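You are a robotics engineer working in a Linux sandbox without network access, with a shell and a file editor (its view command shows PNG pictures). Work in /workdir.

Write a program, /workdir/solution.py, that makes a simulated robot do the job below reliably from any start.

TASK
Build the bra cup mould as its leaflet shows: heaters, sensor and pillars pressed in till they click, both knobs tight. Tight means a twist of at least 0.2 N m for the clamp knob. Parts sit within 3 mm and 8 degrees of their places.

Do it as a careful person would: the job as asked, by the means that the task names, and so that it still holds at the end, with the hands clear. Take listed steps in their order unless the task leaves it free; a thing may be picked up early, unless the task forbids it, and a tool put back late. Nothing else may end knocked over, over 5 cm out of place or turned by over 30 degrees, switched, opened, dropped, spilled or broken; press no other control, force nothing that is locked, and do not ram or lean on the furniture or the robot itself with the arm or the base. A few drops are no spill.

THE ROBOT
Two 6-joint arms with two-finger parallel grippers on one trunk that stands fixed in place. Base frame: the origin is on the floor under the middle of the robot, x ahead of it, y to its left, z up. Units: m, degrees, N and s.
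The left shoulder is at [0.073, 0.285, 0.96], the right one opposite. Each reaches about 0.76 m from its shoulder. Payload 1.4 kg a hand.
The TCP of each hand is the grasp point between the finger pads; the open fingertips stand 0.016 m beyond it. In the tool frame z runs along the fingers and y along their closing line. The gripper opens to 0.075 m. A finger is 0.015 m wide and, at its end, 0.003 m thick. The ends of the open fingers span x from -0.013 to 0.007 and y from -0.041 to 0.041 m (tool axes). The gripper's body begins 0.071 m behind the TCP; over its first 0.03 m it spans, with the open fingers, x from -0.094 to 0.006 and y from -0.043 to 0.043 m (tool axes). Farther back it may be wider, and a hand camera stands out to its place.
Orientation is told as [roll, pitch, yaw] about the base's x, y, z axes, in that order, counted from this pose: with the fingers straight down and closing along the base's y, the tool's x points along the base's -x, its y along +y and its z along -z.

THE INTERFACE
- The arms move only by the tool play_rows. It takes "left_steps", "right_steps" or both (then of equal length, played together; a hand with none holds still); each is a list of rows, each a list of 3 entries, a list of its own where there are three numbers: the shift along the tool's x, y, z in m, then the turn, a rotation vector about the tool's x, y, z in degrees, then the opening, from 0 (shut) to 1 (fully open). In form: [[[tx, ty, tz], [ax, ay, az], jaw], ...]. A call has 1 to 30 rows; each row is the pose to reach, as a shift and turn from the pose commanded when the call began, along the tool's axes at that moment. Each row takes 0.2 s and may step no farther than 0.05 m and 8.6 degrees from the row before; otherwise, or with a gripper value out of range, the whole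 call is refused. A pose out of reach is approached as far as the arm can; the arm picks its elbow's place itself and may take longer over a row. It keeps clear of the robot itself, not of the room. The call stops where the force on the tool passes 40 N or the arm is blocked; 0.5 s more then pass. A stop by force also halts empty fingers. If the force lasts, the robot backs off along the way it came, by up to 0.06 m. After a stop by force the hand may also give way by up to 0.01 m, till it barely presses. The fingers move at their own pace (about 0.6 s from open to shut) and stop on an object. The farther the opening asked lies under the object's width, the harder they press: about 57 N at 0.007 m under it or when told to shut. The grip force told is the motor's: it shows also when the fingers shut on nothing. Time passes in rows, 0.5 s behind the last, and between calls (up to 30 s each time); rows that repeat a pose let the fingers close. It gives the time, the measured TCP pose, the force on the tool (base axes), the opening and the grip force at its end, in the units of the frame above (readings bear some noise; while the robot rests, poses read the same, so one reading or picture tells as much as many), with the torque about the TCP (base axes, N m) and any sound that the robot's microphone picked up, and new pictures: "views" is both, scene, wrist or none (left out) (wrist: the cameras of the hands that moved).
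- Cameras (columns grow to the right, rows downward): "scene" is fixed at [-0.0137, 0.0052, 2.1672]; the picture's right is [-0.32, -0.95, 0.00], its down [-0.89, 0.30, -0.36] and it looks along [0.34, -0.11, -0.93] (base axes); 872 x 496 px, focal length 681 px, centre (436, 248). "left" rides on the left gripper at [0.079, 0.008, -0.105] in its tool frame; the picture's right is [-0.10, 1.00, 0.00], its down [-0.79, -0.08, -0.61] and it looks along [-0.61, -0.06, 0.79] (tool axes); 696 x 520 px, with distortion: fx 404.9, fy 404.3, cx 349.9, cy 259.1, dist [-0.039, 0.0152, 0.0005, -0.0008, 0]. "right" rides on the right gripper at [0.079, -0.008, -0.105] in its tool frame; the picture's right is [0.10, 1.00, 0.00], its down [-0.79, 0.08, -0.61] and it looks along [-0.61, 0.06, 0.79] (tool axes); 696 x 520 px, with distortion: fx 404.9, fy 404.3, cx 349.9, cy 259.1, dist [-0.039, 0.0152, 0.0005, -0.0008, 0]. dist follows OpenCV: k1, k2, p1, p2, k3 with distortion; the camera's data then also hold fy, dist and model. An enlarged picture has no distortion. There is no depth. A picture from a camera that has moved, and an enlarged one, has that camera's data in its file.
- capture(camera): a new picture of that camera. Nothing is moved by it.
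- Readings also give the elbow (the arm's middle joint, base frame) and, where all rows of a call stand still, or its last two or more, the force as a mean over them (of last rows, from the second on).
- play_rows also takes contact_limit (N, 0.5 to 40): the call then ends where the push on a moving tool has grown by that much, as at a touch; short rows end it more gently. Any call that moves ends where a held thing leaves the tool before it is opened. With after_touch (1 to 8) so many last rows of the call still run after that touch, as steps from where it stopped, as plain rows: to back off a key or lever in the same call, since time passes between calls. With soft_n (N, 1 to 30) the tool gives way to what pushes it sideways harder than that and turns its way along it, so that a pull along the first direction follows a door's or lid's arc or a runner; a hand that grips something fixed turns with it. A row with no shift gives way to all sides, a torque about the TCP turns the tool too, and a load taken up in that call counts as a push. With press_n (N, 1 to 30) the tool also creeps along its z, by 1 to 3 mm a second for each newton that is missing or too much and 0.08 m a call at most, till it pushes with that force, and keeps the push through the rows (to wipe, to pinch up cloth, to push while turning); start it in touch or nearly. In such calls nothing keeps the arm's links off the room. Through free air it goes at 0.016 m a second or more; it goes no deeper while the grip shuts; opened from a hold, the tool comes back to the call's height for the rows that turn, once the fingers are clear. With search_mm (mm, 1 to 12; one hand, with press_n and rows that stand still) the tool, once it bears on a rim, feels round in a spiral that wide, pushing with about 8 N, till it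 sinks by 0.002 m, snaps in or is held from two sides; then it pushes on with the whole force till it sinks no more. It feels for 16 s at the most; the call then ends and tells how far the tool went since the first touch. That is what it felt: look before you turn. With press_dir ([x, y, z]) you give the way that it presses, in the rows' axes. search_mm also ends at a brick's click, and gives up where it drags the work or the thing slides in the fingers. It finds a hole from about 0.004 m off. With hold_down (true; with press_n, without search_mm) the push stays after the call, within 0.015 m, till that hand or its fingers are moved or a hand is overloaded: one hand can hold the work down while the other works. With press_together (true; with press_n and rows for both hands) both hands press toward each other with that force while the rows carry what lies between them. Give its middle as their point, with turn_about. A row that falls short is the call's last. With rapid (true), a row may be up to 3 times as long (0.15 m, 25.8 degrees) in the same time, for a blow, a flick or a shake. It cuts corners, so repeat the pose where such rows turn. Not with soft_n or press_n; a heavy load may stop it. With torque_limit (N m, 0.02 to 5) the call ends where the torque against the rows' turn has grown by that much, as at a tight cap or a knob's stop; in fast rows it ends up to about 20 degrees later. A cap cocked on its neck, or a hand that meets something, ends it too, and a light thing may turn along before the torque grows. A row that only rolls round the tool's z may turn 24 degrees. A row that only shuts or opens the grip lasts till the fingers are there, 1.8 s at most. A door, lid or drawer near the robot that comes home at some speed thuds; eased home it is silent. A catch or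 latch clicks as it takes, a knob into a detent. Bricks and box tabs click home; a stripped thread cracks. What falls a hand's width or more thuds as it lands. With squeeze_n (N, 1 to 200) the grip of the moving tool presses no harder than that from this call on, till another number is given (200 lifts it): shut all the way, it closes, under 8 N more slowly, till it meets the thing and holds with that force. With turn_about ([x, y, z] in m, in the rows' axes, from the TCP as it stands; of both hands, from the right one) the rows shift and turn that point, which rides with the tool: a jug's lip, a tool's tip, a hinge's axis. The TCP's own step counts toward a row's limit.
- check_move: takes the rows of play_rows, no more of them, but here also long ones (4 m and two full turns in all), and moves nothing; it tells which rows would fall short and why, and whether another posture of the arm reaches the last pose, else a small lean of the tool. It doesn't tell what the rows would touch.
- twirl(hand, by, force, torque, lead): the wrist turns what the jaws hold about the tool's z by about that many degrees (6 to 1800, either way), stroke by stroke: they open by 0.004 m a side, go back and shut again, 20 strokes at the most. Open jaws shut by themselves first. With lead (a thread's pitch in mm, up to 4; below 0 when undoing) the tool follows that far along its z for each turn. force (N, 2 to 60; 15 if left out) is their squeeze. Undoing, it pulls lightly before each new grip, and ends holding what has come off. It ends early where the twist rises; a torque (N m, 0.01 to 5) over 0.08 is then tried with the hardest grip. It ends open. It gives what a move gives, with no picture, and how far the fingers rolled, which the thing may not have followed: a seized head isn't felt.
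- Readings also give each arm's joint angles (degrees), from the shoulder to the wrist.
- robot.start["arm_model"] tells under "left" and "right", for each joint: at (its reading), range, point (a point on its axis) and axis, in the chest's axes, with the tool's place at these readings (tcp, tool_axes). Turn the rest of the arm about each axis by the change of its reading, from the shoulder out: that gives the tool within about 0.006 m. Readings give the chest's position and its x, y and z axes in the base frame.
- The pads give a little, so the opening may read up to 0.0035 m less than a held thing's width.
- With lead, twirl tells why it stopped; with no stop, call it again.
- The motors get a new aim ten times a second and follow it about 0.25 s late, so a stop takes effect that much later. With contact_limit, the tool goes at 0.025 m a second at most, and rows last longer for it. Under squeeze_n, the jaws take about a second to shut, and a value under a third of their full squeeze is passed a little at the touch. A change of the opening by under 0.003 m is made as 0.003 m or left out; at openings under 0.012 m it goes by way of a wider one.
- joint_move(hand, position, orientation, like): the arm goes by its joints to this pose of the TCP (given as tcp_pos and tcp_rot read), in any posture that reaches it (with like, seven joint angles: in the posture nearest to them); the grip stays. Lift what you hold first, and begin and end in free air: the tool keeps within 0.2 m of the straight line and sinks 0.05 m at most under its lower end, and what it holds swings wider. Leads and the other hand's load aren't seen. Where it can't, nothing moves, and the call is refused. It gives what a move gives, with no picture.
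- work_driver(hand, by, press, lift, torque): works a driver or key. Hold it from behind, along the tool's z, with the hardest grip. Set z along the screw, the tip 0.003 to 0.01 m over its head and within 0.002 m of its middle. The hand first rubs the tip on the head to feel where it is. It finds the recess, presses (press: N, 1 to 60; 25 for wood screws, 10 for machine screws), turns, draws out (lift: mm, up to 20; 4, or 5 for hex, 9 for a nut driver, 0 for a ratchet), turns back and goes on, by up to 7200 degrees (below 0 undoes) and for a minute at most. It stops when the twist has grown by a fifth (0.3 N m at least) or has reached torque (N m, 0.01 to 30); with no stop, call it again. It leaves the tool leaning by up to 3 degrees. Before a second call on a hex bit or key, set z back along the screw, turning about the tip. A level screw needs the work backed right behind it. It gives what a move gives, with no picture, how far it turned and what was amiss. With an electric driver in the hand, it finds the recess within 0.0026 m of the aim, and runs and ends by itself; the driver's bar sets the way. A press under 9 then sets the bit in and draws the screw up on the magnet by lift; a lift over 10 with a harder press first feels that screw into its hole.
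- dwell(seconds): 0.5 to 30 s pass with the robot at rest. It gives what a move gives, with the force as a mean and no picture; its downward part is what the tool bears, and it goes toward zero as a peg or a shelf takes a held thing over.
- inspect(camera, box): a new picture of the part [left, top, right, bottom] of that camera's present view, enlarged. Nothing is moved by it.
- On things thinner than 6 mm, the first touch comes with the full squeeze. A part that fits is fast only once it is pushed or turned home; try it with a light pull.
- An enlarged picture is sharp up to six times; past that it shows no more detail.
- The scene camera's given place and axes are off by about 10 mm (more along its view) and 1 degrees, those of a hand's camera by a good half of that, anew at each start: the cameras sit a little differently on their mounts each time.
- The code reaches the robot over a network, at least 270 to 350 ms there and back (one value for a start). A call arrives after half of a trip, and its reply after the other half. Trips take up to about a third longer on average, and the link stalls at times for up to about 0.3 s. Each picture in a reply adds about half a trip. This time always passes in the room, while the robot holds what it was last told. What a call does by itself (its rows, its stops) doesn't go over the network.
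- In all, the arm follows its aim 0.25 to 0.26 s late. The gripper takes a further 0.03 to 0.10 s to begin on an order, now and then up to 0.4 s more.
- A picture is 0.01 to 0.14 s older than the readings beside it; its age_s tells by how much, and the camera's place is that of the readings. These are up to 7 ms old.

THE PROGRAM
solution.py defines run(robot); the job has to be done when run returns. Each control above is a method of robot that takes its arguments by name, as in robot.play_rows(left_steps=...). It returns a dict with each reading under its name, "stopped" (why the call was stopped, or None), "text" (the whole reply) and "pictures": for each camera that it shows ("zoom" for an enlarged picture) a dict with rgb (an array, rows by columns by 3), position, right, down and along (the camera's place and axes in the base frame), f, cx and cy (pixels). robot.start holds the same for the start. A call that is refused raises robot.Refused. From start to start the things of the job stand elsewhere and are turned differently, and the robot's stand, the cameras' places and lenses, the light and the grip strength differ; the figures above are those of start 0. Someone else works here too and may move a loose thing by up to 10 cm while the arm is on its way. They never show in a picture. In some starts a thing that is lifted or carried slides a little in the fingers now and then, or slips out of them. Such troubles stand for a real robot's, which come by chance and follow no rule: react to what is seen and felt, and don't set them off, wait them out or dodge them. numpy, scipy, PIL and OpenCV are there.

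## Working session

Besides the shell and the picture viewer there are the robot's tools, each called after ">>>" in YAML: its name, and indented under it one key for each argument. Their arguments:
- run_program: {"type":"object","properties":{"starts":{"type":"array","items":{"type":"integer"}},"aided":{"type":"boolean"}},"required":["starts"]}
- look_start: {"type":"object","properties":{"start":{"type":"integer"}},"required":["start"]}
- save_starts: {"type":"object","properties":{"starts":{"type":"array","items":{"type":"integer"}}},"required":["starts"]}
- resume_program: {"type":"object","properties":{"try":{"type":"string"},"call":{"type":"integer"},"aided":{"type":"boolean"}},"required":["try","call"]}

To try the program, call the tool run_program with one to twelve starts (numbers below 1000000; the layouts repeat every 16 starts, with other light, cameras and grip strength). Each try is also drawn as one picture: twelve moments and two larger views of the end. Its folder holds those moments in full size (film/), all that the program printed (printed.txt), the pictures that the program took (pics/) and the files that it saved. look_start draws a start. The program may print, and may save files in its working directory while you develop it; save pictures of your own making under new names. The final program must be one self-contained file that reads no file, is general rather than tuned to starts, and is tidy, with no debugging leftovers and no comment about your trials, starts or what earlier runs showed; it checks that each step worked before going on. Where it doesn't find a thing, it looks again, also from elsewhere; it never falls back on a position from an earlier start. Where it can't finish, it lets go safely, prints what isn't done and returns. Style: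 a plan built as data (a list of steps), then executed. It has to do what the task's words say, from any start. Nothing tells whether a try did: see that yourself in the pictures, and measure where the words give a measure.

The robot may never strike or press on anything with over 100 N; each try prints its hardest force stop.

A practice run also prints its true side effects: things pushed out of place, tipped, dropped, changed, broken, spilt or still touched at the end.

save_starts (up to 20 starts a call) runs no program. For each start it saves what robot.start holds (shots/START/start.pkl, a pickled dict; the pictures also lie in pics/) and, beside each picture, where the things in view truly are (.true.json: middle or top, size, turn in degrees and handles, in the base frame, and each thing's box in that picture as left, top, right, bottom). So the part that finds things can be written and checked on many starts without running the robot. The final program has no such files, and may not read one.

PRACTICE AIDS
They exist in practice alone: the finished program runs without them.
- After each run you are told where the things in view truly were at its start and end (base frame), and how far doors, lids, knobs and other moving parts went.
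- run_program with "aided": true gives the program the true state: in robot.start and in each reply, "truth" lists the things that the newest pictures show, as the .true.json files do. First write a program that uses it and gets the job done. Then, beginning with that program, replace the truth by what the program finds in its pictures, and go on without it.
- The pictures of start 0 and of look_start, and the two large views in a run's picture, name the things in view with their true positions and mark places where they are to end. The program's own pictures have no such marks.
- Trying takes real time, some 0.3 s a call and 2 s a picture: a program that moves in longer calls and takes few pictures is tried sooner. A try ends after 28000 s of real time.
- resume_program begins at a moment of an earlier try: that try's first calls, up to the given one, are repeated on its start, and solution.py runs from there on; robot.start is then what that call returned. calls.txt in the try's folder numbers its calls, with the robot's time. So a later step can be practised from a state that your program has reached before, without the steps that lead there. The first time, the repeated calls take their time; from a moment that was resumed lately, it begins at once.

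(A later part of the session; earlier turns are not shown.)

```bash
cd /workdir; ls; wc -l dev/src/*.py; cat dev/ed.py; cat dev/build.py
```

```text
__pycache__
dev
pics
runs
shots
solution.py
start0
tmp
    24 dev/src/00_head.py
   130 dev/src/10_geometry.py
   332 dev/src/20_picture.py
   276 dev/src/30_arm.py
   193 dev/src/40_models.py
   216 dev/src/45_finding.py
   179 dev/src/50_motion.py
   457 dev/src/60_bench.py
   214 dev/src/70_planning.py
   398 dev/src/80_handling.py
   139 dev/src/82_room.py
    91 dev/src/85_knobs.py
   171 dev/src/90_plan.py
  2820 total
import glob
def path(k): return glob.glob(f'/workdir/dev/src/{k}*.py')[0]
def sub(k,a,b):
    f=path(k) if k[0].isdigit() else k; s=open(f).read(); assert s.count(a)>=1,(f,a); open(f,'w').write(s.replace(a,b))
def cut(k,a,b,new):
    """replace from the start of a up to (not including) b; b=None is the end"""
    f=path(k) if k[0].isdigit() else k; s=open(f).read(); i=s.index(a); j=s.index(b,i+1) if b else len(s); open(f,'w').write(s[:i]+new+s[j:])
"""build.py [tail.py] -> dev build; build.py final -> solution.py without the dev lines"""
import sys,glob
parts=[open(f).read().strip('\n') for f in sorted(glob.glob('/workdir/dev/src/*.py'))]
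text='\n\n\n'.join(parts)+'\n'
open('/workdir/dev/core.py','w').write(text)
if sys.argv[1:]==['final']: text=''.join(l for l in text.splitlines(True) if not l.rstrip().endswith('# dev'))
elif len(sys.argv)>1: text+='\n\n'+open('/workdir/dev/devtail.py').read()+'\n\n'+open(sys.argv[1]).read()
open('/workdir/solution.py','w').write(text)
print(len(text.splitlines()),'lines')
```

```bash
cd /workdir; cat dev/src/70_planning.py; cat dev/src/80_handling.py
```

```text
# ------------------------------------------------------------------ choosing grasps

BACK = shift(z=-0.055)
HOVER = 0.022
LEG_COST = 2.5
NO_ZONE = np.zeros((0, 4))


def zone_gaps(solids, zone):
    """How far each ball of a zone is from some solids."""
    return solids.distance(zone[:, :3]) - zone[:, 3]


def within_reach(bench, spots):
    """Which spots of the table lie near an arm, and not behind the plate or the rack."""
    walls = sum((rack.solids for rack in bench.loose(RACK)), bench.mould.solids)
    eyes = [np.r_[arm.base[:2, 3], TABLE + 0.01] for arm in bench.arms]
    return np.any([(np.linalg.norm(spots - eye, axis=1) < 0.58) & ~walls.hide(spots + 0.01 * Z, eye) for eye in eyes], 0)


def table_places(bench, thing, rest, keep_off):
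    """Bare spots of the table where a thing may rest in a certain way, the roomiest first."""
    kind, spots = thing.kind, bench.spots
    others, low = bench.solids([thing]), keep_off[keep_off[:, 2] - keep_off[:, 3] < TABLE + 0.06]
    flawed = (bench.bare <= 0) & ((thing.solids.distance(spots) > 0.025) | (kind is FRAME))
    gaps = np.min([others.distance(spots + 0.012 * Z, 0.1), others.distance(spots + 0.05 * Z, 0.1),
                   cKDTree(low[:, :2]).query(spots[:, :2])[0] - 0.005,
                   cKDTree(spots[flawed & (bench.on_table(spots, 0.02) | kind.round)]).query(spots)[0] + 0.015], 0)
    middles = spots[bench.on_table(spots, 0.033) & ~flawed & within_reach(bench, spots) & (gaps > 0.02)]
    rolls = rest[1] == 90
    headings = np.arange(0, 360 if kind.round else 180, 30 if rolls else 360 if kind.round else 10) * DEG
    poses = shift(*middles.T)[:, None] @ rot("z", headings)
    hull = np.unique(np.round(apply(rest_pose(*rest), skin(kind.shape.solids, 0.03))[:, :2], 2), axis=0)
    room = gaps[cKDTree(spots).query(apply(poses, np.c_[hull, np.zeros(len(hull))]))[1]].min(2)
    room[room <= 0.012] = 0
    while room.size and room.max() > 0.012:
        best = np.minimum(room, 0.06).mean(1).argmax()
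        for T, gap in zip(poses[best], room[best]):
            may_roll_off = rolls and not bench.on_table(apply(T, np.outer([-0.1, 0.1], Y))).all()
            if gap > 0.012:
                yield Place(T @ rest_pose(*rest), cost=2 * np.exp(-gap / 0.02) + 1.5 * may_roll_off + 4 * (kind is PILLAR))
        room[np.linalg.norm(middles - middles[best], axis=1) < 0.1 - 0.3 * kind.size] = 0


def free_places(bench, thing, keep_off=NO_ZONE, hosts=()):
    """Places where a thing may be put down for a while: on the table, or in free holes."""
    kind = thing.kind
    rests = {kind.rests[0], nearest_rest(kind, thing.pose)} if kind.small and kind is not PILLAR else kind.rests[:1]
    places = [place for rest in rests for place in table_places(bench, thing, rest, keep_off)]
    for host in [*bench.loose(RACK), *bench.loose(DIE_RACK), *hosts]:
        if (host.kind, kind) in SEATS:
            places += [replace(seat, cost=0.8) for seat in bench.seats(host, kind)
                       if np.all(zone_gaps(kind.shape.solids.at(seat.pose), keep_off) > 5 * MM)]
    return places


def sunk_depth(thing):
    """How far a thing has to be lifted till it is free of what it may sit in."""
    return SEATS[thing.host.kind, thing.kind][2] * MM + 2 * MM if thing.host else 0.02 * (thing.kind is DIE)


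def stations(tools, depth):
    """The tool's poses at a place, drawn back from it, and lifted off it."""
    return np.array([tools, tools @ BACK, raised(tools, depth + HOVER)])


def reach_costs(arm, tools, depths, least=3 * DEG):
    """What it costs an arm to work with its tool at these poses, whatever stands round them."""
    costs = np.full(tools.shape[:-2], np.inf)
    tilt = np.arccos(np.clip(-tools[..., 2, 2], -1, 1))
    corners = np.c_[arm.given_mount[:3, 3], (0, 0.008, 0.012), (0, -0.008, 0.012), (-0.093, 0.02, -0.051), (-0.093, -0.02, -0.051)]
    hopeful = ((tilt < 63 * DEG) & (tools[..., 2, 3] + np.min(tools[..., 2, :3] @ corners, -1) > TABLE)
               & (np.linalg.norm(tools[..., :2, 3] - arm.base[:2, 3], axis=-1) < 0.76))
    depths = np.broadcast_to(depths, costs.shape)[hopeful]
    room = arm.room(arm.solve(stations(tools[hopeful], depths))).min(0)
    flat_view = np.maximum(0, (tools[hopeful] @ arm.mount)[:, 2, 2] + 0.5)
    costs[hopeful] = np.where(room > least, np.exp(-room / (8 * DEG)) + np.where(depths > 0, 1.0, 0.3)
                              * ((tilt[hopeful] / (45 * DEG)) ** 2 + flat_view), np.inf)
    return costs


def room_costs(bench, arm, thing, grasp, tools, depth, margin=1.5 * MM):
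    """What it costs to work with the tool at these poses among all that stands there."""
    costs = reach_costs(arm, tools, depth, (3 if margin else 0.5) * DEG)
    balls = hand_balls(arm, grasp.opening)
    costs[np.min(tools[:, 2, :3] @ balls[:, :3].T - balls[:, 3], 1) + tools[:, 2, 3] < TABLE - 2.7 * MM + margin] = np.inf
    hopeful = np.flatnonzero(np.isfinite(costs))
    if len(hopeful):
        tools = tools[hopeful]
        poses = np.r_[stations(tools, depth), [tools @ shift(z=-0.025), raised(tools, depth / 2 + 0.008)]]
        gaps = clearance(arm, arm.solve(poses.reshape(-1, 4, 4)), bench.obstacles(arm, [thing]), balls).reshape(len(poses), -1).min(0)
        costs[hopeful] += np.where(gaps > margin - 0.7 * MM, 2.5 * np.exp(-np.maximum(gaps, 0) / (3.5 * MM)), np.inf)
    return costs


def draw_grasps(bench, thing, count):
    """Tool poses, drawn by chance, that just get hold of a small thing, with their widths, their fees and their risks.

    The risk is that a rod squirts away from flat fingers that close askew; such fingers reach a little farther.
    """
    kind, axis, lying = thing.kind, thing.pose[:3, 2], abs(thing.pose[2, 2]) < 0.5
    heading, tilt, roll = bench.chance.uniform([-180, 0, -32], [180, 60, 32], (count, 3)).T * DEG
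    tools = tool_axes(heading, tilt, roll * lying)
    along, climbs = np.minimum(np.abs(tools[:, :3, 1] @ axis), 1), np.abs(tools[:, 2, :3]).T
    across = np.sqrt(1 - along ** 2)
    widths = 2 * kind.radius * across + kind.length * along
    openings = np.round(widths + bench.chance.choice([9 * MM, 14 * MM], count), 3)
    spots = np.where(along > 0.8, kind.length / 2, kind.middle) if lying else kind.length / 2 + np.sign(axis[2]) * (kind.length / 2 - 5 * MM)
    points = thing.pose[:3, 3] + np.outer(spots * np.ones(count), axis) + 9 * MM * (along * across)[:, None] * tools[:, :3, 2] * [1, 1, 0]
    floor = TABLE if thing.level == TABLE else thing.level + 3 * MM
    bites = np.minimum((points[:, 2] - floor - 6 * MM * climbs[0] - (openings / 2 + MM) * climbs[1]) / climbs[2], 6 * MM)
    risks = np.arcsin(np.minimum(along, across)) * np.sin(tilt)
    fees = np.where((bites > 0) & (openings < FULL_OPENING), 2 + 3 * climbs[1] + 2 * along * across + 3 * risks - 100 * bites, np.inf)
    return shift(*points.T) @ tools @ shift(-1 * MM, 0, bites - 16 * MM), widths, openings, fees, risks


def makeshift_grasps(bench, thing):
    """A few grasps for a small thing where it is awkward to reach: as safe as the fixed things allow, or less so after setbacks."""
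    tools, widths, openings, fees, risks = draw_grasps(bench, thing, 20000)
    costs = np.array([fees + reach_costs(arm, tools, 0.0) for arm in bench.arms])
    costs[np.cumsum(np.isfinite(costs), 1) > 1200] = np.inf

    def grasp(k):
        return Grasp(inverse(thing.pose) @ tools[k], widths[k], openings[k], fees[k], firm=False)

    def first_with_room(order, count):
        sides, ks = np.nonzero(np.isfinite(costs))
        return list(itertools.islice((ks[n] for n in np.argsort(order[sides, ks])[:400] if np.isfinite(
            room_costs(bench, bench.arms[sides[n]], thing, grasp(ks[n]), tools[ks[n], None], 0.0)[0])), count))

    with bench.supposing([other for other in bench.things if not other.done]):
        safest = first_with_room(np.broadcast_to(risks, costs.shape), 3)
    costs[:, risks > (risks[safest].max(initial=12 * DEG) if safest else np.inf) + 8 * DEG * bench.setbacks] = np.inf
    return [grasp(k) for k in first_with_room(costs + bench.chance.uniform(0, 1, costs.shape), 12)]


@dataclass
class Leg:
    """The first carry on a thing's way to one of some goals.

    stands tell the whole way: for each taking and each putting the arm, the grasp and the place.
    """
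    thing: Thing
    goals: list
    stands: list
    spin: np.ndarray
    cost: float

    def __post_init__(self):
        self.arm, self.grasp, self.place = self.stands[1]
        self.last = len(self.stands) == 2

    def zones(self):
        """For each stand, balls that fill the room which the hand and the thing need there."""
        for number, (arm, grasp, place) in enumerate(self.stands):
            balls = hand_balls(arm, grasp.opening)
            load = skin(self.thing.kind.shape.solids.at(place.pose)) if number else np.zeros((0, 3))
            yield np.vstack([np.c_[apply(T, balls[:, :3]), balls[:, 3]] for T in stations(place.tool(grasp), place.depth)]
                            + [np.c_[load, np.zeros(len(load))]])


def plan_leg(bench, thing, goals, stops=(), makeshifts=()):
    """The first leg of the cheapest way that takes a thing to one of the goals, perhaps by way of stops."""
    kind, grasps = thing.kind, [*thing.kind.grasps, *makeshifts]
    places = [Place(thing.pose, sunk_depth(thing)), *goals, *stops]
    poses, depths, fees = (np.array([getattr(place, name) for place in places]) for name in ("pose", "depth", "cost"))
    tools = poses[:, None, None] @ (kind.spins @ np.array([grasp.pose for grasp in grasps])[:, None])
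    ways = list(itertools.product(bench.arms, grasps))
    costs = np.array([np.concatenate([reach_costs(arm, *place) for arm in bench.arms]) for place in zip(tools, depths)])
    costs[np.ix_((np.abs(poses[:, 2, 2] - poses[0, 2, 2]) > 0.5) | (depths > 0), [not grasp.firm for _, grasp in ways])] = np.inf
    turns = np.linalg.norm(tools[..., :3, :3] - tools[:1, :, :1, :3, :3], axis=(3, 4))
    costs += np.tile(2 * turns * np.array([[not grasp.firm] for grasp in grasps]), (1, 2, 1))
    whims = np.random.default_rng(bench.setbacks).uniform(0, min(0.4 * bench.setbacks, 1.5), len(ways))
    way_fees = LEG_COST + np.array([grasp.cost for _, grasp in ways]) + whims
    is_goal = np.array([False] + [True] * len(goals) + [False] * len(stops))
    checked = set()
    for _ in range(600):
        best, ahead = costs.min(2), np.where(is_goal, 0.0, np.inf)
        for _ in range(4):
            arrival = best + (ahead + fees)[:, None]
            departure = best + arrival[1:].min(0) + way_fees
            ahead = np.where(is_goal, 0.0, departure.min(1))
        if not np.isfinite(ahead[0]):
            return None
        chain, at = [], 0
        while not is_goal[at] and len(chain) < 8:
            way = departure[at].argmin()
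            chain += [(at, way), (at := 1 + arrival[1:, way].argmin(), way)]
        if checked.issuperset(chain):
            log("plan", kind.name, round(ahead[0], 1), len(checked), " ".join(f"{at}{ways[w][0].side[0]}{w % len(grasps)}:{best[at, w]:.1f}" for at, w in chain))  # dev
            spins = [kind.spins[costs[link].argmin()] for link in chain]
            stands = [(*ways[way], places[at].spun(spin)) for (at, way), spin in zip(chain, spins)]
            return Leg(thing, goals, stands, spins[0], ahead[0])
        for at, way in set(chain) - checked:
            costs[at, way] = room_costs(bench, ways[way][0], thing, ways[way][1], tools[at, way % len(grasps)], depths[at])
            checked.add((at, way))
    return None


def cheapest(legs):
    return min(filter(None, legs), key=lambda leg: leg.cost, default=None)


def plan_carry(bench, things, goals):
    """The first leg that takes one of the things toward a goal: straight there, unless that is awkward."""
    leg = cheapest(plan_leg(bench, thing, goals) for thing in things if goals)
    if goals and (leg is None or leg.cost > 2 * LEG_COST + 1.5):
        hosts = [bench.mould] if goals[0].host is bench.mould and things[0].kind in SNAPS else []
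        stops = {thing: free_places(bench, thing, hosts=hosts) for thing in things}
        leg = cheapest(plan_leg(bench, thing, goals, stops[thing]) for thing in things)
        if leg is None:
            leg = cheapest(plan_leg(bench, thing, goals, stops[thing], makeshift_grasps(bench, thing))
                           for thing in things if thing.kind.small and not thing.host)
    return leg
# ------------------------------------------------------------------ taking and putting

PECKS = np.array([(0, 0)] * 4 + [(radius * np.cos(2.4 * k), radius * np.sin(2.4 * k))
                                 for k, radius in enumerate(np.linspace(0.6, 2.8, 16))]) * MM
PRESSES = (20, 26, 31, 31, 35, 35)  # in N


def approach(bench, leg):
    """Look, and plan anew where needed, till a hand stands right before the thing; give the leg."""
    thing, pictures, doubted = leg.thing, [], False
    for _ in range(7):
        arm, tool = leg.arm, thing.pose @ leg.spin @ leg.grasp.pose
        before = arm.reach(tool @ BACK)
        if pictures:
            bench.travel(arm, [before], leg.grasp.opening)
            pictures.append(bench.look(arm))
        else:
            pictures.append(bench.view(arm, thing, 0.17 + thing.kind.size, 1.0 * doubted, before))
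        if not bench.recheck(thing, pictures):
            if doubted:
                thing.lost = True
                raise Trouble(f"the {thing.kind.name} is not where it was")
            pictures, doubted = [], True
            continue
        tools = thing.pose @ thing.kind.spins @ leg.grasp.pose
        changes = np.linalg.norm(difference(tools, tool) * np.repeat([1, 0.03], 3), axis=1)
        nearest = changes.argmin()
        if changes[nearest] > 6 * MM or not np.isfinite(room_costs(bench, arm, thing, leg.grasp, tools[nearest, None], 0.0, 0.0)[0]):
            leg = plan_carry(bench, [thing], leg.goals)
            if leg is None:
                raise Trouble(f"no grasp takes the {thing.kind.name} to its place")
        else:
            leg.spin = thing.kind.spins[nearest]
            if len(pictures) > 1:
                return leg
    raise Trouble(f"the {thing.kind.name} does not show plainly")


def seize(leg):
    """Close the fingers on a thing that lies before the hand."""
    thing, arm, grasp = leg.thing, leg.arm, leg.grasp
    tool = thing.pose @ leg.spin @ grasp.pose
    near_table = lowest(arm, arm.solve(tool), hand_balls(arm, grasp.opening)) < TABLE + 3 * MM
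    goal, height = raised(tool, -0.5 * MM * near_table - thing.sunk), tool[2, 3]
    arm.settle(raised(tool, -thing.sunk) @ shift(z=-0.025), 2.5 * MM)
    for tolerance in (0, 2 * MM, 4 * MM, 4 * MM):
        if arm.miss(tool) > tolerance:
            arm.line(goal, 0.015 if tolerance else 0.006, learn=arm.miss(tool) > 4 * MM if tolerance else not near_table)
            tool[2, 3] = np.clip(arm.tool[2, 3], height - thing.sunk, height)
    off = difference(inverse(arm.tool) @ tool @ inverse(grasp.pose), inverse(grasp.pose))
< truncated lines 265-315 >
... fingers only where that fits far better, or where there is much doubt.
    """
    kind, tool = arm.held.kind, arm.tool
    (own, *aside), shape = kind.looks(pictures, tool[:3, 3])
    aside = [picture for picture in aside if len(shape.trace(picture, held_pose(arm), others)[0]) > 15]
    start = tool @ inverse(arm.seized if aside else arm.grasp.pose)
    pads = tool @ shift(z=8 * MM) @ rot("y", -34 * DEG)
    slack = ([3, 2, 3], [3, 3, 3]) if not kind.small else ([2, 0.7, 2 if aside else 0.5], [0.5, 1, 0.5])
    leans, depths, rolls = np.arange(-30, 31, 5 if kind is DIE else 3), np.arange(-10, 11, 2), np.arange(-18, 19, 6) if kind is DIE else [0]
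    end_on = kind.small and abs(start[:3, 2] @ pads[:3, 2]) > 0.85
    if (end_on or kind is SPRING) and not aside:
        # A coil, or a part seen from its end, shows neither its lean nor its depth.
        slack, leans, depths = ([2, 0.7, 0.05], [0.05] * 3), [0], [0]
    if end_on and kind is not SPRING:
        own.cover(box((-0.03, 0), (-0.03, 0.03), (-0.022, -0.02)).at(pose(start[:3, 3] + kind.length * start[:3, 2], pads[:3, :3])))
    plays = [0.5 * MM, 0.5 * MM + 0.015 * (start[2, 3] - PLATE_TOP)] if aside else [0.0]

    def fitted(T):
        twists = freedom(*slack, pads[:3, :3])
        twists[:3, 3:] = np.cross(twists[3:, 3:].T, T[:3, 3] - pads[:3, 3]).T
        return fit_outline([own, *aside], shape, T, twists, (3 if kind.small else 6) * MM, others, plays)

    def sought(leans, rolls, count):
        x, y, z = np.multiply(grid(rolls, leans, rolls), DEG)
        poses = pads @ rot("x", x) @ rot("y", y) @ rot("z", z) @ inverse(pads) @ start
        offsets = np.stack(grid(np.arange(-8, 9, 2), [0], depths), 1) * MM @ pads[:3, :3].T
        return max((fitted(T) for _, T in search_outline([own, *aside], shape, poses, offsets, 2 * MM, count)), key=lambda fit: fit.merit)

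    fit = fitted(start)
    if aside and (shifted := sought([0], [0], 1)).merit > 1.1 * fit.merit:
        fit = shifted
    if aside or fit.support < 0.65:
        slid, gain = sought(leans, rolls, 5), 1 + (0.05 if not kind.small else 0.25 if aside else 0.5) / (1 + doubt)
        if slid.merit > gain * fit.merit and slid.support > (0.4 if aside else 0.6):
            fit = slid
    log("held", kind.name, round(fit.support, 2), fit.count, mm(difference(inverse(tool) @ fit.pose, inverse(arm.seized))), "aside", len(aside), "endon", int(end_on))  # dev
    if fit.support > 0.4:
        arm.grasp = replace(arm.grasp, pose=inverse(fit.pose) @ tool)


def lookout(bench, arm, place):
    """A posture over a place; a pin is held a little aside there, so that it does not hide its hole."""
    over = place.tool(arm.grasp, place.depth + HOVER)
    if place.host and arm.held.kind in SNAPS:
        q = arm.solve(over @ shift(y=np.array([-0.014, 0.014])))
        q = q[arm.room(q) > DEG]
        gaps = clearance(arm, q, bench.obstacles(arm), laden_balls(arm, arm.width))
        if np.any(gaps > 5 * MM):
            return q[gaps.argmax()]
    return arm.reach(over)


def take_aim(bench, arm, place, doubt):
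    """Look at the held thing and at its seat."""
    check_hold(arm)
    note_aim(bench, arm, place)  # dev
    host, pictures = place.host, [bench.look(arm)]
    if host:
        shows = bench.place_host(host, pictures[0], held_solids(arm))
        pictures += bench.watch(arm, host, raised(place.pose, place.depth + 0.015)[:3, 3])
        if not shows and len(pictures) == 1:
            host.lost = True
            raise Trouble(f"the {host.kind.name} is not where it was")
    sight_held(arm, pictures, bench.solids(), doubt)


def suit(bench, arm, place):
    """A place spun to suit the hand. Where that can't hold the thing upright there, a little lean is overlooked."""
    kind, grasp = arm.held.kind, arm.grasp
    for lean in np.array([0, 0.5, -0.5, 1, -1]) * kind.lean * DEG:
        held = moved(np.eye(4), np.r_[0, 0, 0, lean * grasp.pose[:3, 1]]) @ grasp.pose
        costs = room_costs(bench, arm, arm.held, grasp, place.pose @ kind.spins @ held, place.depth, 0.0)
        costs[0] -= 1.5
        if np.isfinite(costs.min()):
            log("suit", lean / DEG, costs.argmin()) if lean or costs.argmin() else None  # dev
            arm.grasp = replace(grasp, pose=held)
            return place.spun(kind.spins[costs.argmin()])
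    raise Trouble(f"the {kind.name} can not be brought to its place as it is held")


def bring(bench, arm, place, doubt=0):
    """Carry the held thing to just over a place; give that place, spun to suit the hand."""
    place = suit(bench, arm, place)
    for _ in range(4):
        bench.travel(arm, [lookout(bench, arm, place)])
        if arm.grasp.firm:
            take_aim(bench, arm, place, doubt)
        place = suit(bench, arm, place)
        if arm.miss(place.tool(arm.grasp, place.depth + HOVER)) < 22 * MM:
            return place
    raise Trouble(f"the {arm.held.kind.name} does not stay still in the hand")


def height_over(arm, place):
    """How far the held thing still is over its place."""
    return held_pose(arm)[2, 3] - place.pose[2, 3]


def rise(arm, height):
    """Poses that take the tool straight up to a height."""
    way = max(height - arm.tool[2, 3], 0.0)
    return list(between(arm.tool, raised(arm.tool, way), int(way / (5 * MM)) + 1))


def peck(arm, aim, force):
    """Lift the tool off, take it over an aim and dip it a little below that."""
    poses = rise(arm, aim[2, 3] + 8 * MM) + [raised(aim, height * MM) for height in (8, 8, 7, 3, 0, -3, -4)]
    arm.push(poses, np.r_[np.zeros(len(poses) - 2), force / 3, force])


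def insert(bench, arm, place):
    """Peck with the held thing round its seat till it goes in, and now and then take aim anew; give the place."""
    drift, rims = np.zeros(3), []
    for count, offset in enumerate(np.c_[PECKS, np.zeros(len(PECKS))]):
        if count in (4, 9, 15):
            arm.push(rise(arm, place.tool(arm.grasp, place.depth + HOVER)[2, 3]), 0)
            place, rims = bring(bench, arm, place, count // 4), []
        mouth = raised(place.pose, place.depth + np.clip(np.percentile(rims or [0], 70), -3 * MM, 3 * MM))
        aim = shift(*offset - drift) @ mouth @ arm.grasp.pose
        for height in () if rims else (15, 8):
            with contextlib.suppress(Trouble):
                arm.line(raised(aim, height * MM))
        peck(arm, aim, 3)
        if held_pose(arm)[2, 3] < mouth[2, 3] - 2 * MM:
            log("peck", count, ((held_pose(arm) - mouth)[:3, 3] / MM).round(1), "drift", (drift / MM).round(1))  # dev
            arm.push([raised(aim, -depth * MM) for depth in (7, 10, 10)], [4, 7, 8])
        check_hold(arm)
        off = (held_pose(arm) - mouth)[:3, 3]
        log("peck", count, (off / MM).round(1), "drift", (drift / MM).round(1))  # dev
        if "snap" in arm.heard or off[2] < -min(0.55 * place.depth, 4.3 * MM) and lower(arm, place) < 0.45 * place.depth + 2 * MM:
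            return place
        rims.append(height_over(arm, place) - place.depth)
        if min(rims) > 12 * MM and bench.missing(arm.held.kind) > 0:
            bench.things.append(Thing(arm.held.kind, place.pose, host=place.host, sure=True, placed=place.host is bench.mould))
            raise Trouble(f"the seat for the {arm.held.kind.name} is not free")
        drift = np.clip(drift + (off - offset) * [1, 1, 0] / min(count + 3, 6), -4 * MM, 4 * MM)
    place.host.lost = True
    raise Trouble(f"the {arm.held.kind.name} does not find its seat")


def lower(arm, place):
    """Take the held thing straight down into its seat and lean on it there; tell how far over its place it ends."""
    height = max(height_over(arm, place), 0.0) + 1.5 * MM
    poses = between(arm.tool, raised(arm.tool, -height), int(height / (4 * MM)) + 1)
    arm.push(np.r_[poses, poses[-1:]], 4)
    log("lowered", round(height_over(arm, place) / MM, 1))  # dev
    return height_over(arm, place)


def lay(arm, place):
    """Take the held thing down to the table without leaning on it, for that would set it rolling."""
    arm.line(place.tool(arm.grasp, 8 * MM))
    for _ in range(3):
        arm.line(raised(arm.tool, 0.5 * MM - height_over(arm, place)), 0.004, learn=False)
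        if height_over(arm, place) < 2.5 * MM:
            break
    return place


def press(arm, point, forces):
    """Push down on a point in ever harder pulses till something clicks or the tool slips off; tell whether it clicked.

    From pulse to pulse the push is rocked a little to and fro, so that a pin does not jam in its hole.
    """
    start, ahead = arm.tool, unit((point - arm.base[:3, 3]) * [1, 1, 0])
    for force, rock in zip(forces, itertools.cycle((0, 0, 1, -1))):
        if "snap" not in arm.heard and arm.miss(start) < 14 * MM:
            pulse = force * np.array([0.3, 0.7, 1, 1, 1, 0.5, 0.1])
            arm.push([arm.tool] * len(pulse), pulse, lever=point - start[:3, 3] + rock * 7 * MM * ahead, rapid=True)
            log("press", force, arm.heard, arm.reply["stopped"], ((arm.tool - start)[:3, 3] / MM).round(1))  # dev
    return "snap" in arm.heard


def release(arm, place):
    """Leave the held thing at a place: open the fingers and draw the hand back."""
    arm.relax()
    arm.held.pose, arm.held.host = place.pose, place.host
    arm.held = None
    path = arm.solve(between(arm.tool, arm.tool @ BACK, 7))
    with contextlib.suppress(Trouble):
        arm.follow(np.r_[[arm.joints], path[np.cumprod(arm.room(path) > -0.5 * DEG) > 0]], opening=arm.grasp.opening, squeeze_n=200)


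def withdraw(bench, arm):
    """Open a hand that is close to something, and draw it back."""
    if not bench.folded(arm):
        arm.relax()
        arm.grip(max(arm.grasp.opening if arm.grasp else 0.0, arm.opening), squeeze_n=200)
        bench.back_off(arm, arm.opening)


def put(bench, arm, place, for_good=False):
    """Bring the held thing to a place and leave it there; a pin that is to stay is pressed in."""
    thing = arm.held
    place = bring(bench, arm, place)
    arm.heard = ""
    try:
        place = insert(bench, arm, place) if place.host else lay(arm, place)
    except Trouble:
        if "snap" not in arm.heard:
            arm.push(rise(arm, place.tool(arm.grasp, place.depth + HOVER)[2, 3]), 0)
            raise
    if place.host is bench.mould:
        thing.done = thing.kind in SNAPS and press(arm, held_pose(arm)[:3, 3], PRESSES * for_good)
        thing.placed = for_good or thing.done
    log("put", thing.kind.name, "height", round(height_over(arm, place) / MM, 1), "heard", arm.heard)  # dev
    release(arm, place)


def carry(bench, leg):
    """Do a first leg, or a better one once the thing shows plainly; tell whether it ended at a goal."""
    leg = approach(bench, leg)
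    seize(leg)
    lift(bench, leg.arm)
    put(bench, leg.arm, leg.place, leg.last)
    return leg.last or leg.thing.done


def set_down(bench, arm):
    """Put the held thing down somewhere safe: as it rests, or else just as it is held."""
    thing = arm.held
    sight_held(arm, [bench.look(arm)], bench.solids())
    places = free_places(bench, thing) + [arm.origin] * (arm.origin.host is not bench.mould)
    resting = len(places)
    turned = pose([0, 0, 0], held_pose(arm)[:3, :3])
    drop = -apply(turned @ arm.grasp.pose, laden_balls(arm, arm.grasp.opening)[:, :3])[:, 2].min() + 4 * MM
    spots = np.unique([(place.pose @ shift(z=thing.kind.middle))[:2, 3].round(3) for place in places if not place.host], axis=0)
    places += [Place(shift(*spot, TABLE + drop) @ rot("z", heading * DEG) @ turned, cost=6.0)
               for spot in spots for heading in range(0, 360, 30)]
    tools = np.array([place.pose @ thing.kind.spins @ arm.grasp.pose for place in places])
    costs = reach_costs(arm, tools, np.array([[place.depth] for place in places])).min(1) + [place.cost for place in places]
    for k in np.argsort(costs + bench.chance.uniform(0, 1, len(costs)))[:np.isfinite(costs).sum()]:
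        if np.isfinite(room_costs(bench, arm, thing, arm.grasp, tools[k], places[k].depth).min()):
            put(bench, arm, places[k])
            thing.lost = k >= resting
            return
    raise Trouble(f"there is no room to put the {thing.kind.name} down")


def press_home(bench, thing):
    """Take a new hold of a pin that stands in its hole and press it; tell whether it clicked."""
    leg = plan_leg(bench, thing, [Place(thing.pose)])
    if thing.kind is not PILLAR and (not leg or bench.setbacks % 2 == 0):
        return poke_home(bench, thing)
    if not leg:
        raise Trouble(f"no hand gets at the {thing.kind.name} to press it")
    leg = approach(bench, leg)
    arm, seat = leg.arm, Place(inverse(bench.mould.pose) @ thing.pose, host=bench.mould)
    seize(leg)
    arm.heard = ""
    try:
        thing.done = press(arm, thing.middle, PRESSES[1:])
    finally:
        release(arm, seat)
    return thing.done


def plan_touch(bench, thing, spot, way=np.zeros(3)):
    """The arm and the tool's pose with which shut fingertips touch a spot on top of a thing, with room for a way; or None."""
    options = []
    for arm, lean in itertools.product(bench.arms, range(-30, 51, 10)):
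        tips = Grasp(tool_axes(0, lean * DEG) @ shift(-1.5 * MM - 5 * MM * np.sign(lean), 0, -16 * MM), 0.0, 0.0)
        tools = spot @ HEATER.spins @ tips.pose
        costs = np.maximum(*(room_costs(bench, arm, thing, tips, poses, 5 * MM) for poses in (tools, shift(*way) @ tools)))
        options.append((costs.min() + bench.chance.uniform(0, 0.3), arm, tools[costs.argmin()]))
    cost, arm, tool = min(options, key=lambda option: option[0])
    return (arm, tool) if np.isfinite(cost) else None


def hover(bench, thing, arm, tool):
    """Take the shut fingertips over where they are to touch a thing, and look; give the tool's pose for that touch."""
    tool = inverse(thing.pose) @ tool
    bench.travel(arm, [arm.reach(raised(thing.pose @ tool, 27 * MM))], 0.0)
    bench.place_host(thing.host or thing, bench.look(arm))
    arm.line(raised(thing.pose @ tool, 14 * MM))
    return thing.pose @ tool


def poke_home(bench, thing):
    """Press a pin with a broad head with the shut fingertips; tell whether it clicked."""
    touch = plan_touch(bench, thing, thing.pose @ shift(z=thing.kind.length))
    if not touch:
        raise Trouble(f"no hand gets at the {thing.kind.name} to press it")
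    arm, tool, drift = touch[0], hover(bench, thing, *touch), np.zeros(3)
    arm.heard = ""
    for _ in range(6):
        peck(arm, shift(*-drift) @ raised(tool, 3 * MM), 0)
        off = (arm.tool - tool)[:3, 3]
        log("touch", (off / MM).round(1))  # dev
        if np.linalg.norm(off[:2]) < 2 * MM:
            press(arm, (arm.tool @ shift(z=16 * MM))[:3, 3], (22, 30, 35))
            break
        drift += 0.4 * off * [1, 1, 0]
    log("pressed", thing.kind.name, arm.heard, mm(difference(arm.tool, tool)))  # dev
    thing.done = "snap" in arm.heard
    arm.relax()
    arm.line(raised(tool, 27 * MM))
    return thing.done
```

```bash
cd /workdir; sed -n 38,108p dev/src/80_handling.py; grep -n "14" dev/src/40_models.py; cat dev/src/85_knobs.py
```

```text
def seize(leg):
    """Close the fingers on a thing that lies before the hand."""
    thing, arm, grasp = leg.thing, leg.arm, leg.grasp
    tool = thing.pose @ leg.spin @ grasp.pose
    near_table = lowest(arm, arm.solve(tool), hand_balls(arm, grasp.opening)) < TABLE + 3 * MM
    goal, height = raised(tool, -0.5 * MM * near_table - thing.sunk), tool[2, 3]
    arm.settle(raised(tool, -thing.sunk) @ shift(z=-0.025), 2.5 * MM)
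    for tolerance in (0, 2 * MM, 4 * MM, 4 * MM):
        if arm.miss(tool) > tolerance:
            arm.line(goal, 0.015 if tolerance else 0.006, learn=arm.miss(tool) > 4 * MM if tolerance else not near_table)
            tool[2, 3] = np.clip(arm.tool[2, 3], height - thing.sunk, height)
    off = difference(inverse(arm.tool) @ tool @ inverse(grasp.pose), inverse(grasp.pose))
    log("seize", thing.kind.name, arm.side, "miss", mm(difference(inverse(tool) @ arm.tool, np.eye(4))), "tilt", round(np.arccos(-tool[2, 2]) / DEG))  # dev
    arm.grasp = grasp
    if arm.miss(tool) > 7 * MM:
        thing.lost = True
        raise Trouble(f"the hand does not get to the {thing.kind.name}")
    width = arm.grip(0, squeeze_n=thing.kind.squeeze if grasp.firm else 15)
    if abs(width - grasp.width + 1 * MM) > 3.5 * MM if grasp.firm else width < 4 * MM:
        thing.lost = True
        raise Trouble(f"the fingers missed the {thing.kind.name}")
    arm.held, arm.grasp = thing, replace(grasp, pose=inverse(moved(inverse(grasp.pose), off * [1, 0, 1, 0, 1, 0])), width=width)
    arm.seized = arm.grasp.pose


def holds(arm):
    return arm.held is not None and arm.width > 0.45 * min(arm.grasp.width, 16 * MM)


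def check_hold(arm):
    if not holds(arm):
        raise Trouble(f"the {arm.held.kind.name} has slipped out")


def held_pose(arm):
    return arm.tool @ inverse(arm.grasp.pose)


def held_solids(arm):
    return arm.held.kind.shape.solids.at(held_pose(arm)) if arm.held else Solids()


def lift(bench, arm):
    """Raise the seized thing till it is free; one that sticks is let go again."""
    thing, host, arm.loaded = arm.held, arm.held.host, True
    arm.origin = Place(inverse(host.pose) @ thing.pose, sunk_depth(thing) - 2 * MM, host) if host else Place(thing.pose)
    goal = raised(arm.tool, sunk_depth(thing) + HOVER)
    for count in range(4):
        with contextlib.suppress(Trouble):
            arm.line(goal, 0.006)
        check_hold(arm)
        if goal[2, 3] - arm.tool[2, 3] < 0.6 * HOVER or count > 1 and not host:
            thing.host, thing.placed = None, False
            return
    thing.placed = host is bench.mould
    release(arm, arm.origin)
    raise Trouble(f"the {thing.kind.name} does not come free")


def sight_held(arm, pictures, others, doubt=0):
    """Correct the held thing's pose in the hand by a picture of the hand's camera and, if there is one, another from aside.

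    The thing is taken to have slid in the fingers only where that fits far better, or where there is much doubt.
    """
    kind, tool = arm.held.kind, arm.tool
    (own, *aside), shape = kind.looks(pictures, tool[:3, 3])
    aside = [picture for picture in aside if len(shape.trace(picture, held_pose(arm), others)[0]) > 15]
    start = tool @ inverse(arm.seized if aside else arm.grasp.pose)
    pads = tool @ shift(z=8 * MM) @ rot("y", -34 * DEG)
    slack = ([3, 2, 3], [3, 3, 3]) if not kind.small else ([2, 0.7, 2 if aside else 0.5], [0.5, 1, 0.5])
65:                   for lean in (-115, -90, -65, -45, -37, 56, 70, 90, 115, 143)]
144:HEATER = Kind("heater", 4, headed(5, 8), "white", 14 * MM,
154:KNOB = Kind("knob", 2, turned([(9, 0), (9, 4), (14, 4), (14, 14)], [(14, 4, 0), (14, 14, 0), (4.3, 14, 0)]), "black", 22 * MM,
158:DIE = Kind("die", 2, turned([(14.7, 0), (14.7, 11), (26, 14.5), (41, 27.5), (49.5, 41), (52, 56)], [(52, 56, 0), (46.8, 56, 0)]), "steel", 0.07,
# ------------------------------------------------------------------ turning the knobs

PITCH = 1.25 * MM
NOTCH = 7.5 * DEG  # the turn of one row
TWIST = 0.33  # the twist at which a knob is tight for sure, in N m


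def known_gap(bench, T):
    """How far a knob at a pose is over the frame."""
    return (inverse(bench.mould.pose) @ T)[2, 3] - (FRAME_TOP - PLATE_TOP)


def swing(bench, arm, knob, grasp):
    """The tool's poses, seen from a knob, through which a grasp has room to turn it clockwise all the way down."""
    tools = rot("z", -np.arange(0, 4 * np.pi, NOTCH)) @ grasp.pose
    q = arm.solve(raised(knob.pose, -known_gap(bench, knob.pose)) @ tools)
    balls = hand_balls(arm, grasp.opening)
    free = np.minimum(arm.room(q), arm.room(arm.solve(knob.pose @ tools))) > 4 * DEG
    free[free] = clearance(arm, q[free], bench.obstacles(arm, [knob]), balls[balls[:, 2] < -0.01]) > 3 * MM
    runs = np.split(np.arange(len(q)), np.flatnonzero(np.diff(free)) + 1)
    return tools[max((run for run in runs if free[run[0]]), key=len, default=[])]


def plan_strokes(bench, knob):
    """The arm and grasp that turn a knob best, and the tool's poses of one stroke."""
    options = []
    for arm, grasp in itertools.product(bench.arms, KNOB.grasps):
        tools = swing(bench, arm, knob, grasp)
        tools = tools[max(0, len(tools) - 20) // 2:][:20]
        if len(tools) > 3:
            cost = room_costs(bench, arm, knob, grasp, knob.pose @ tools[None, len(tools) // 2], 0.0)[0]
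            options.append((cost + grasp.cost + 50 / len(tools) + bench.chance.uniform(0, 0.3 + 0.3 * bench.setbacks), arm, grasp, tools))
    if not options or not np.isfinite(min(option[0] for option in options)):
        raise Trouble("no hand has room to turn the knob")
    return min(options, key=lambda option: option[0])[1:]


def knob_gap(bench, arm, knob):
    """Look how far a knob still is over the frame."""
    pictures = [bench.look(arm)]
    bench.place_host(bench.mould, pictures[0])
    pictures += bench.watch(arm, bench.mould, knob.middle)
    twists, others = freedom([0.7, 0.7, 2], [0.1] * 3), bench.solids([knob, bench.mould])
    fit = max((fit_outline(pictures, KNOB.shape, raised(knob.pose, height * MM), twists, 2 * MM, others) for height in (0, -3, 3)),
              key=lambda fit: fit.support)
    known, seen = known_gap(bench, knob.pose), known_gap(bench, fit.pose)
    gap = max(seen, 0.0) if fit.support > 0.45 else known
    log("knob", round(fit.support, 2), len(pictures), round(known / MM, 1), round(seen / MM, 1))  # dev
    knob.pose = raised(knob.pose, gap - known)
    return gap


def tighten(bench, knob):
    """Turn a knob stroke by stroke till it is down and has resisted three strokes; tell whether it did.

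    A long stroke ends where the twist rises. The last ones are short and not stopped, so that their twist can be read.
    """
    arm, grasp, tools = plan_strokes(bench, knob)
    at = middle = len(tools) // 2
    arm.grasp, twists, misses = grasp, [], 0
    bench.travel(arm, [arm.reach(knob.pose @ tools[at] @ BACK)], grasp.opening)
    gap = knob_gap(bench, arm, knob)
    arm.line(knob.pose @ tools[at], 0.008)
    for stroke in range(30 + int(18 * np.pi / NOTCH / len(tools))):
        short = twists or gap < 2.2 * MM
        half = 2 + len(twists) // 4 if twists else 4
        notches = np.clip(middle + np.minimum(np.arange(-half, half + 2), half - 1), 0, len(tools) - 1) if short else np.arange(len(tools))
        back = np.linspace(at, notches[0], abs(at - notches[0]) + 1).round().astype(int)
        arm.follow(arm.reach(knob.pose @ tools[np.r_[back, notches[0]]]), opening=grasp.opening)
        log("back", mm(difference(arm.tool, knob.pose @ tools[notches[0]])))  # dev
        arm.settle(knob.pose @ tools[notches[0]], 5 * MM, 2)
        free = arm.push(knob.pose @ tools[notches], 2, opening=0.0, squeeze_n=200, **{} if short else {"torque_limit": 0.6})
        twist, held = arm.reply[arm.side + "_torque"][2], abs(arm.width - grasp.width) < 7 * MM
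        at = angle_between(arm.tool[:3, 1], (knob.pose @ tools)[:, :3, 1]).argmin()
        log("stroke", stroke, arm.side, notches[0], at, notches[-1], free, arm.width, twist, arm.heard, mm(difference(arm.tool, knob.pose @ tools[at])))  # dev
        misses = 0 if held else misses + 1
        if misses > 1:
            raise Trouble("the fingers have lost the knob")
        if misses:
            continue
        advance = np.clip(gap, 0, max(at - notches[0], 0) * NOTCH / (2 * np.pi) * PITCH)
        knob.pose, gap = raised(knob.pose, -advance), gap - advance
        twists = twists + [twist] if twist > TWIST / 2 or not free else []
        tight = np.sum(np.greater(twists, TWIST)) > 2
        if tight or stroke % 7 == 6:
            gap = knob_gap(bench, arm, knob)
        knob.done = tight and gap < 2.5 * MM
        if knob.done or len(twists) > 8:
            break
    withdraw(bench, arm)
    return knob.done
```

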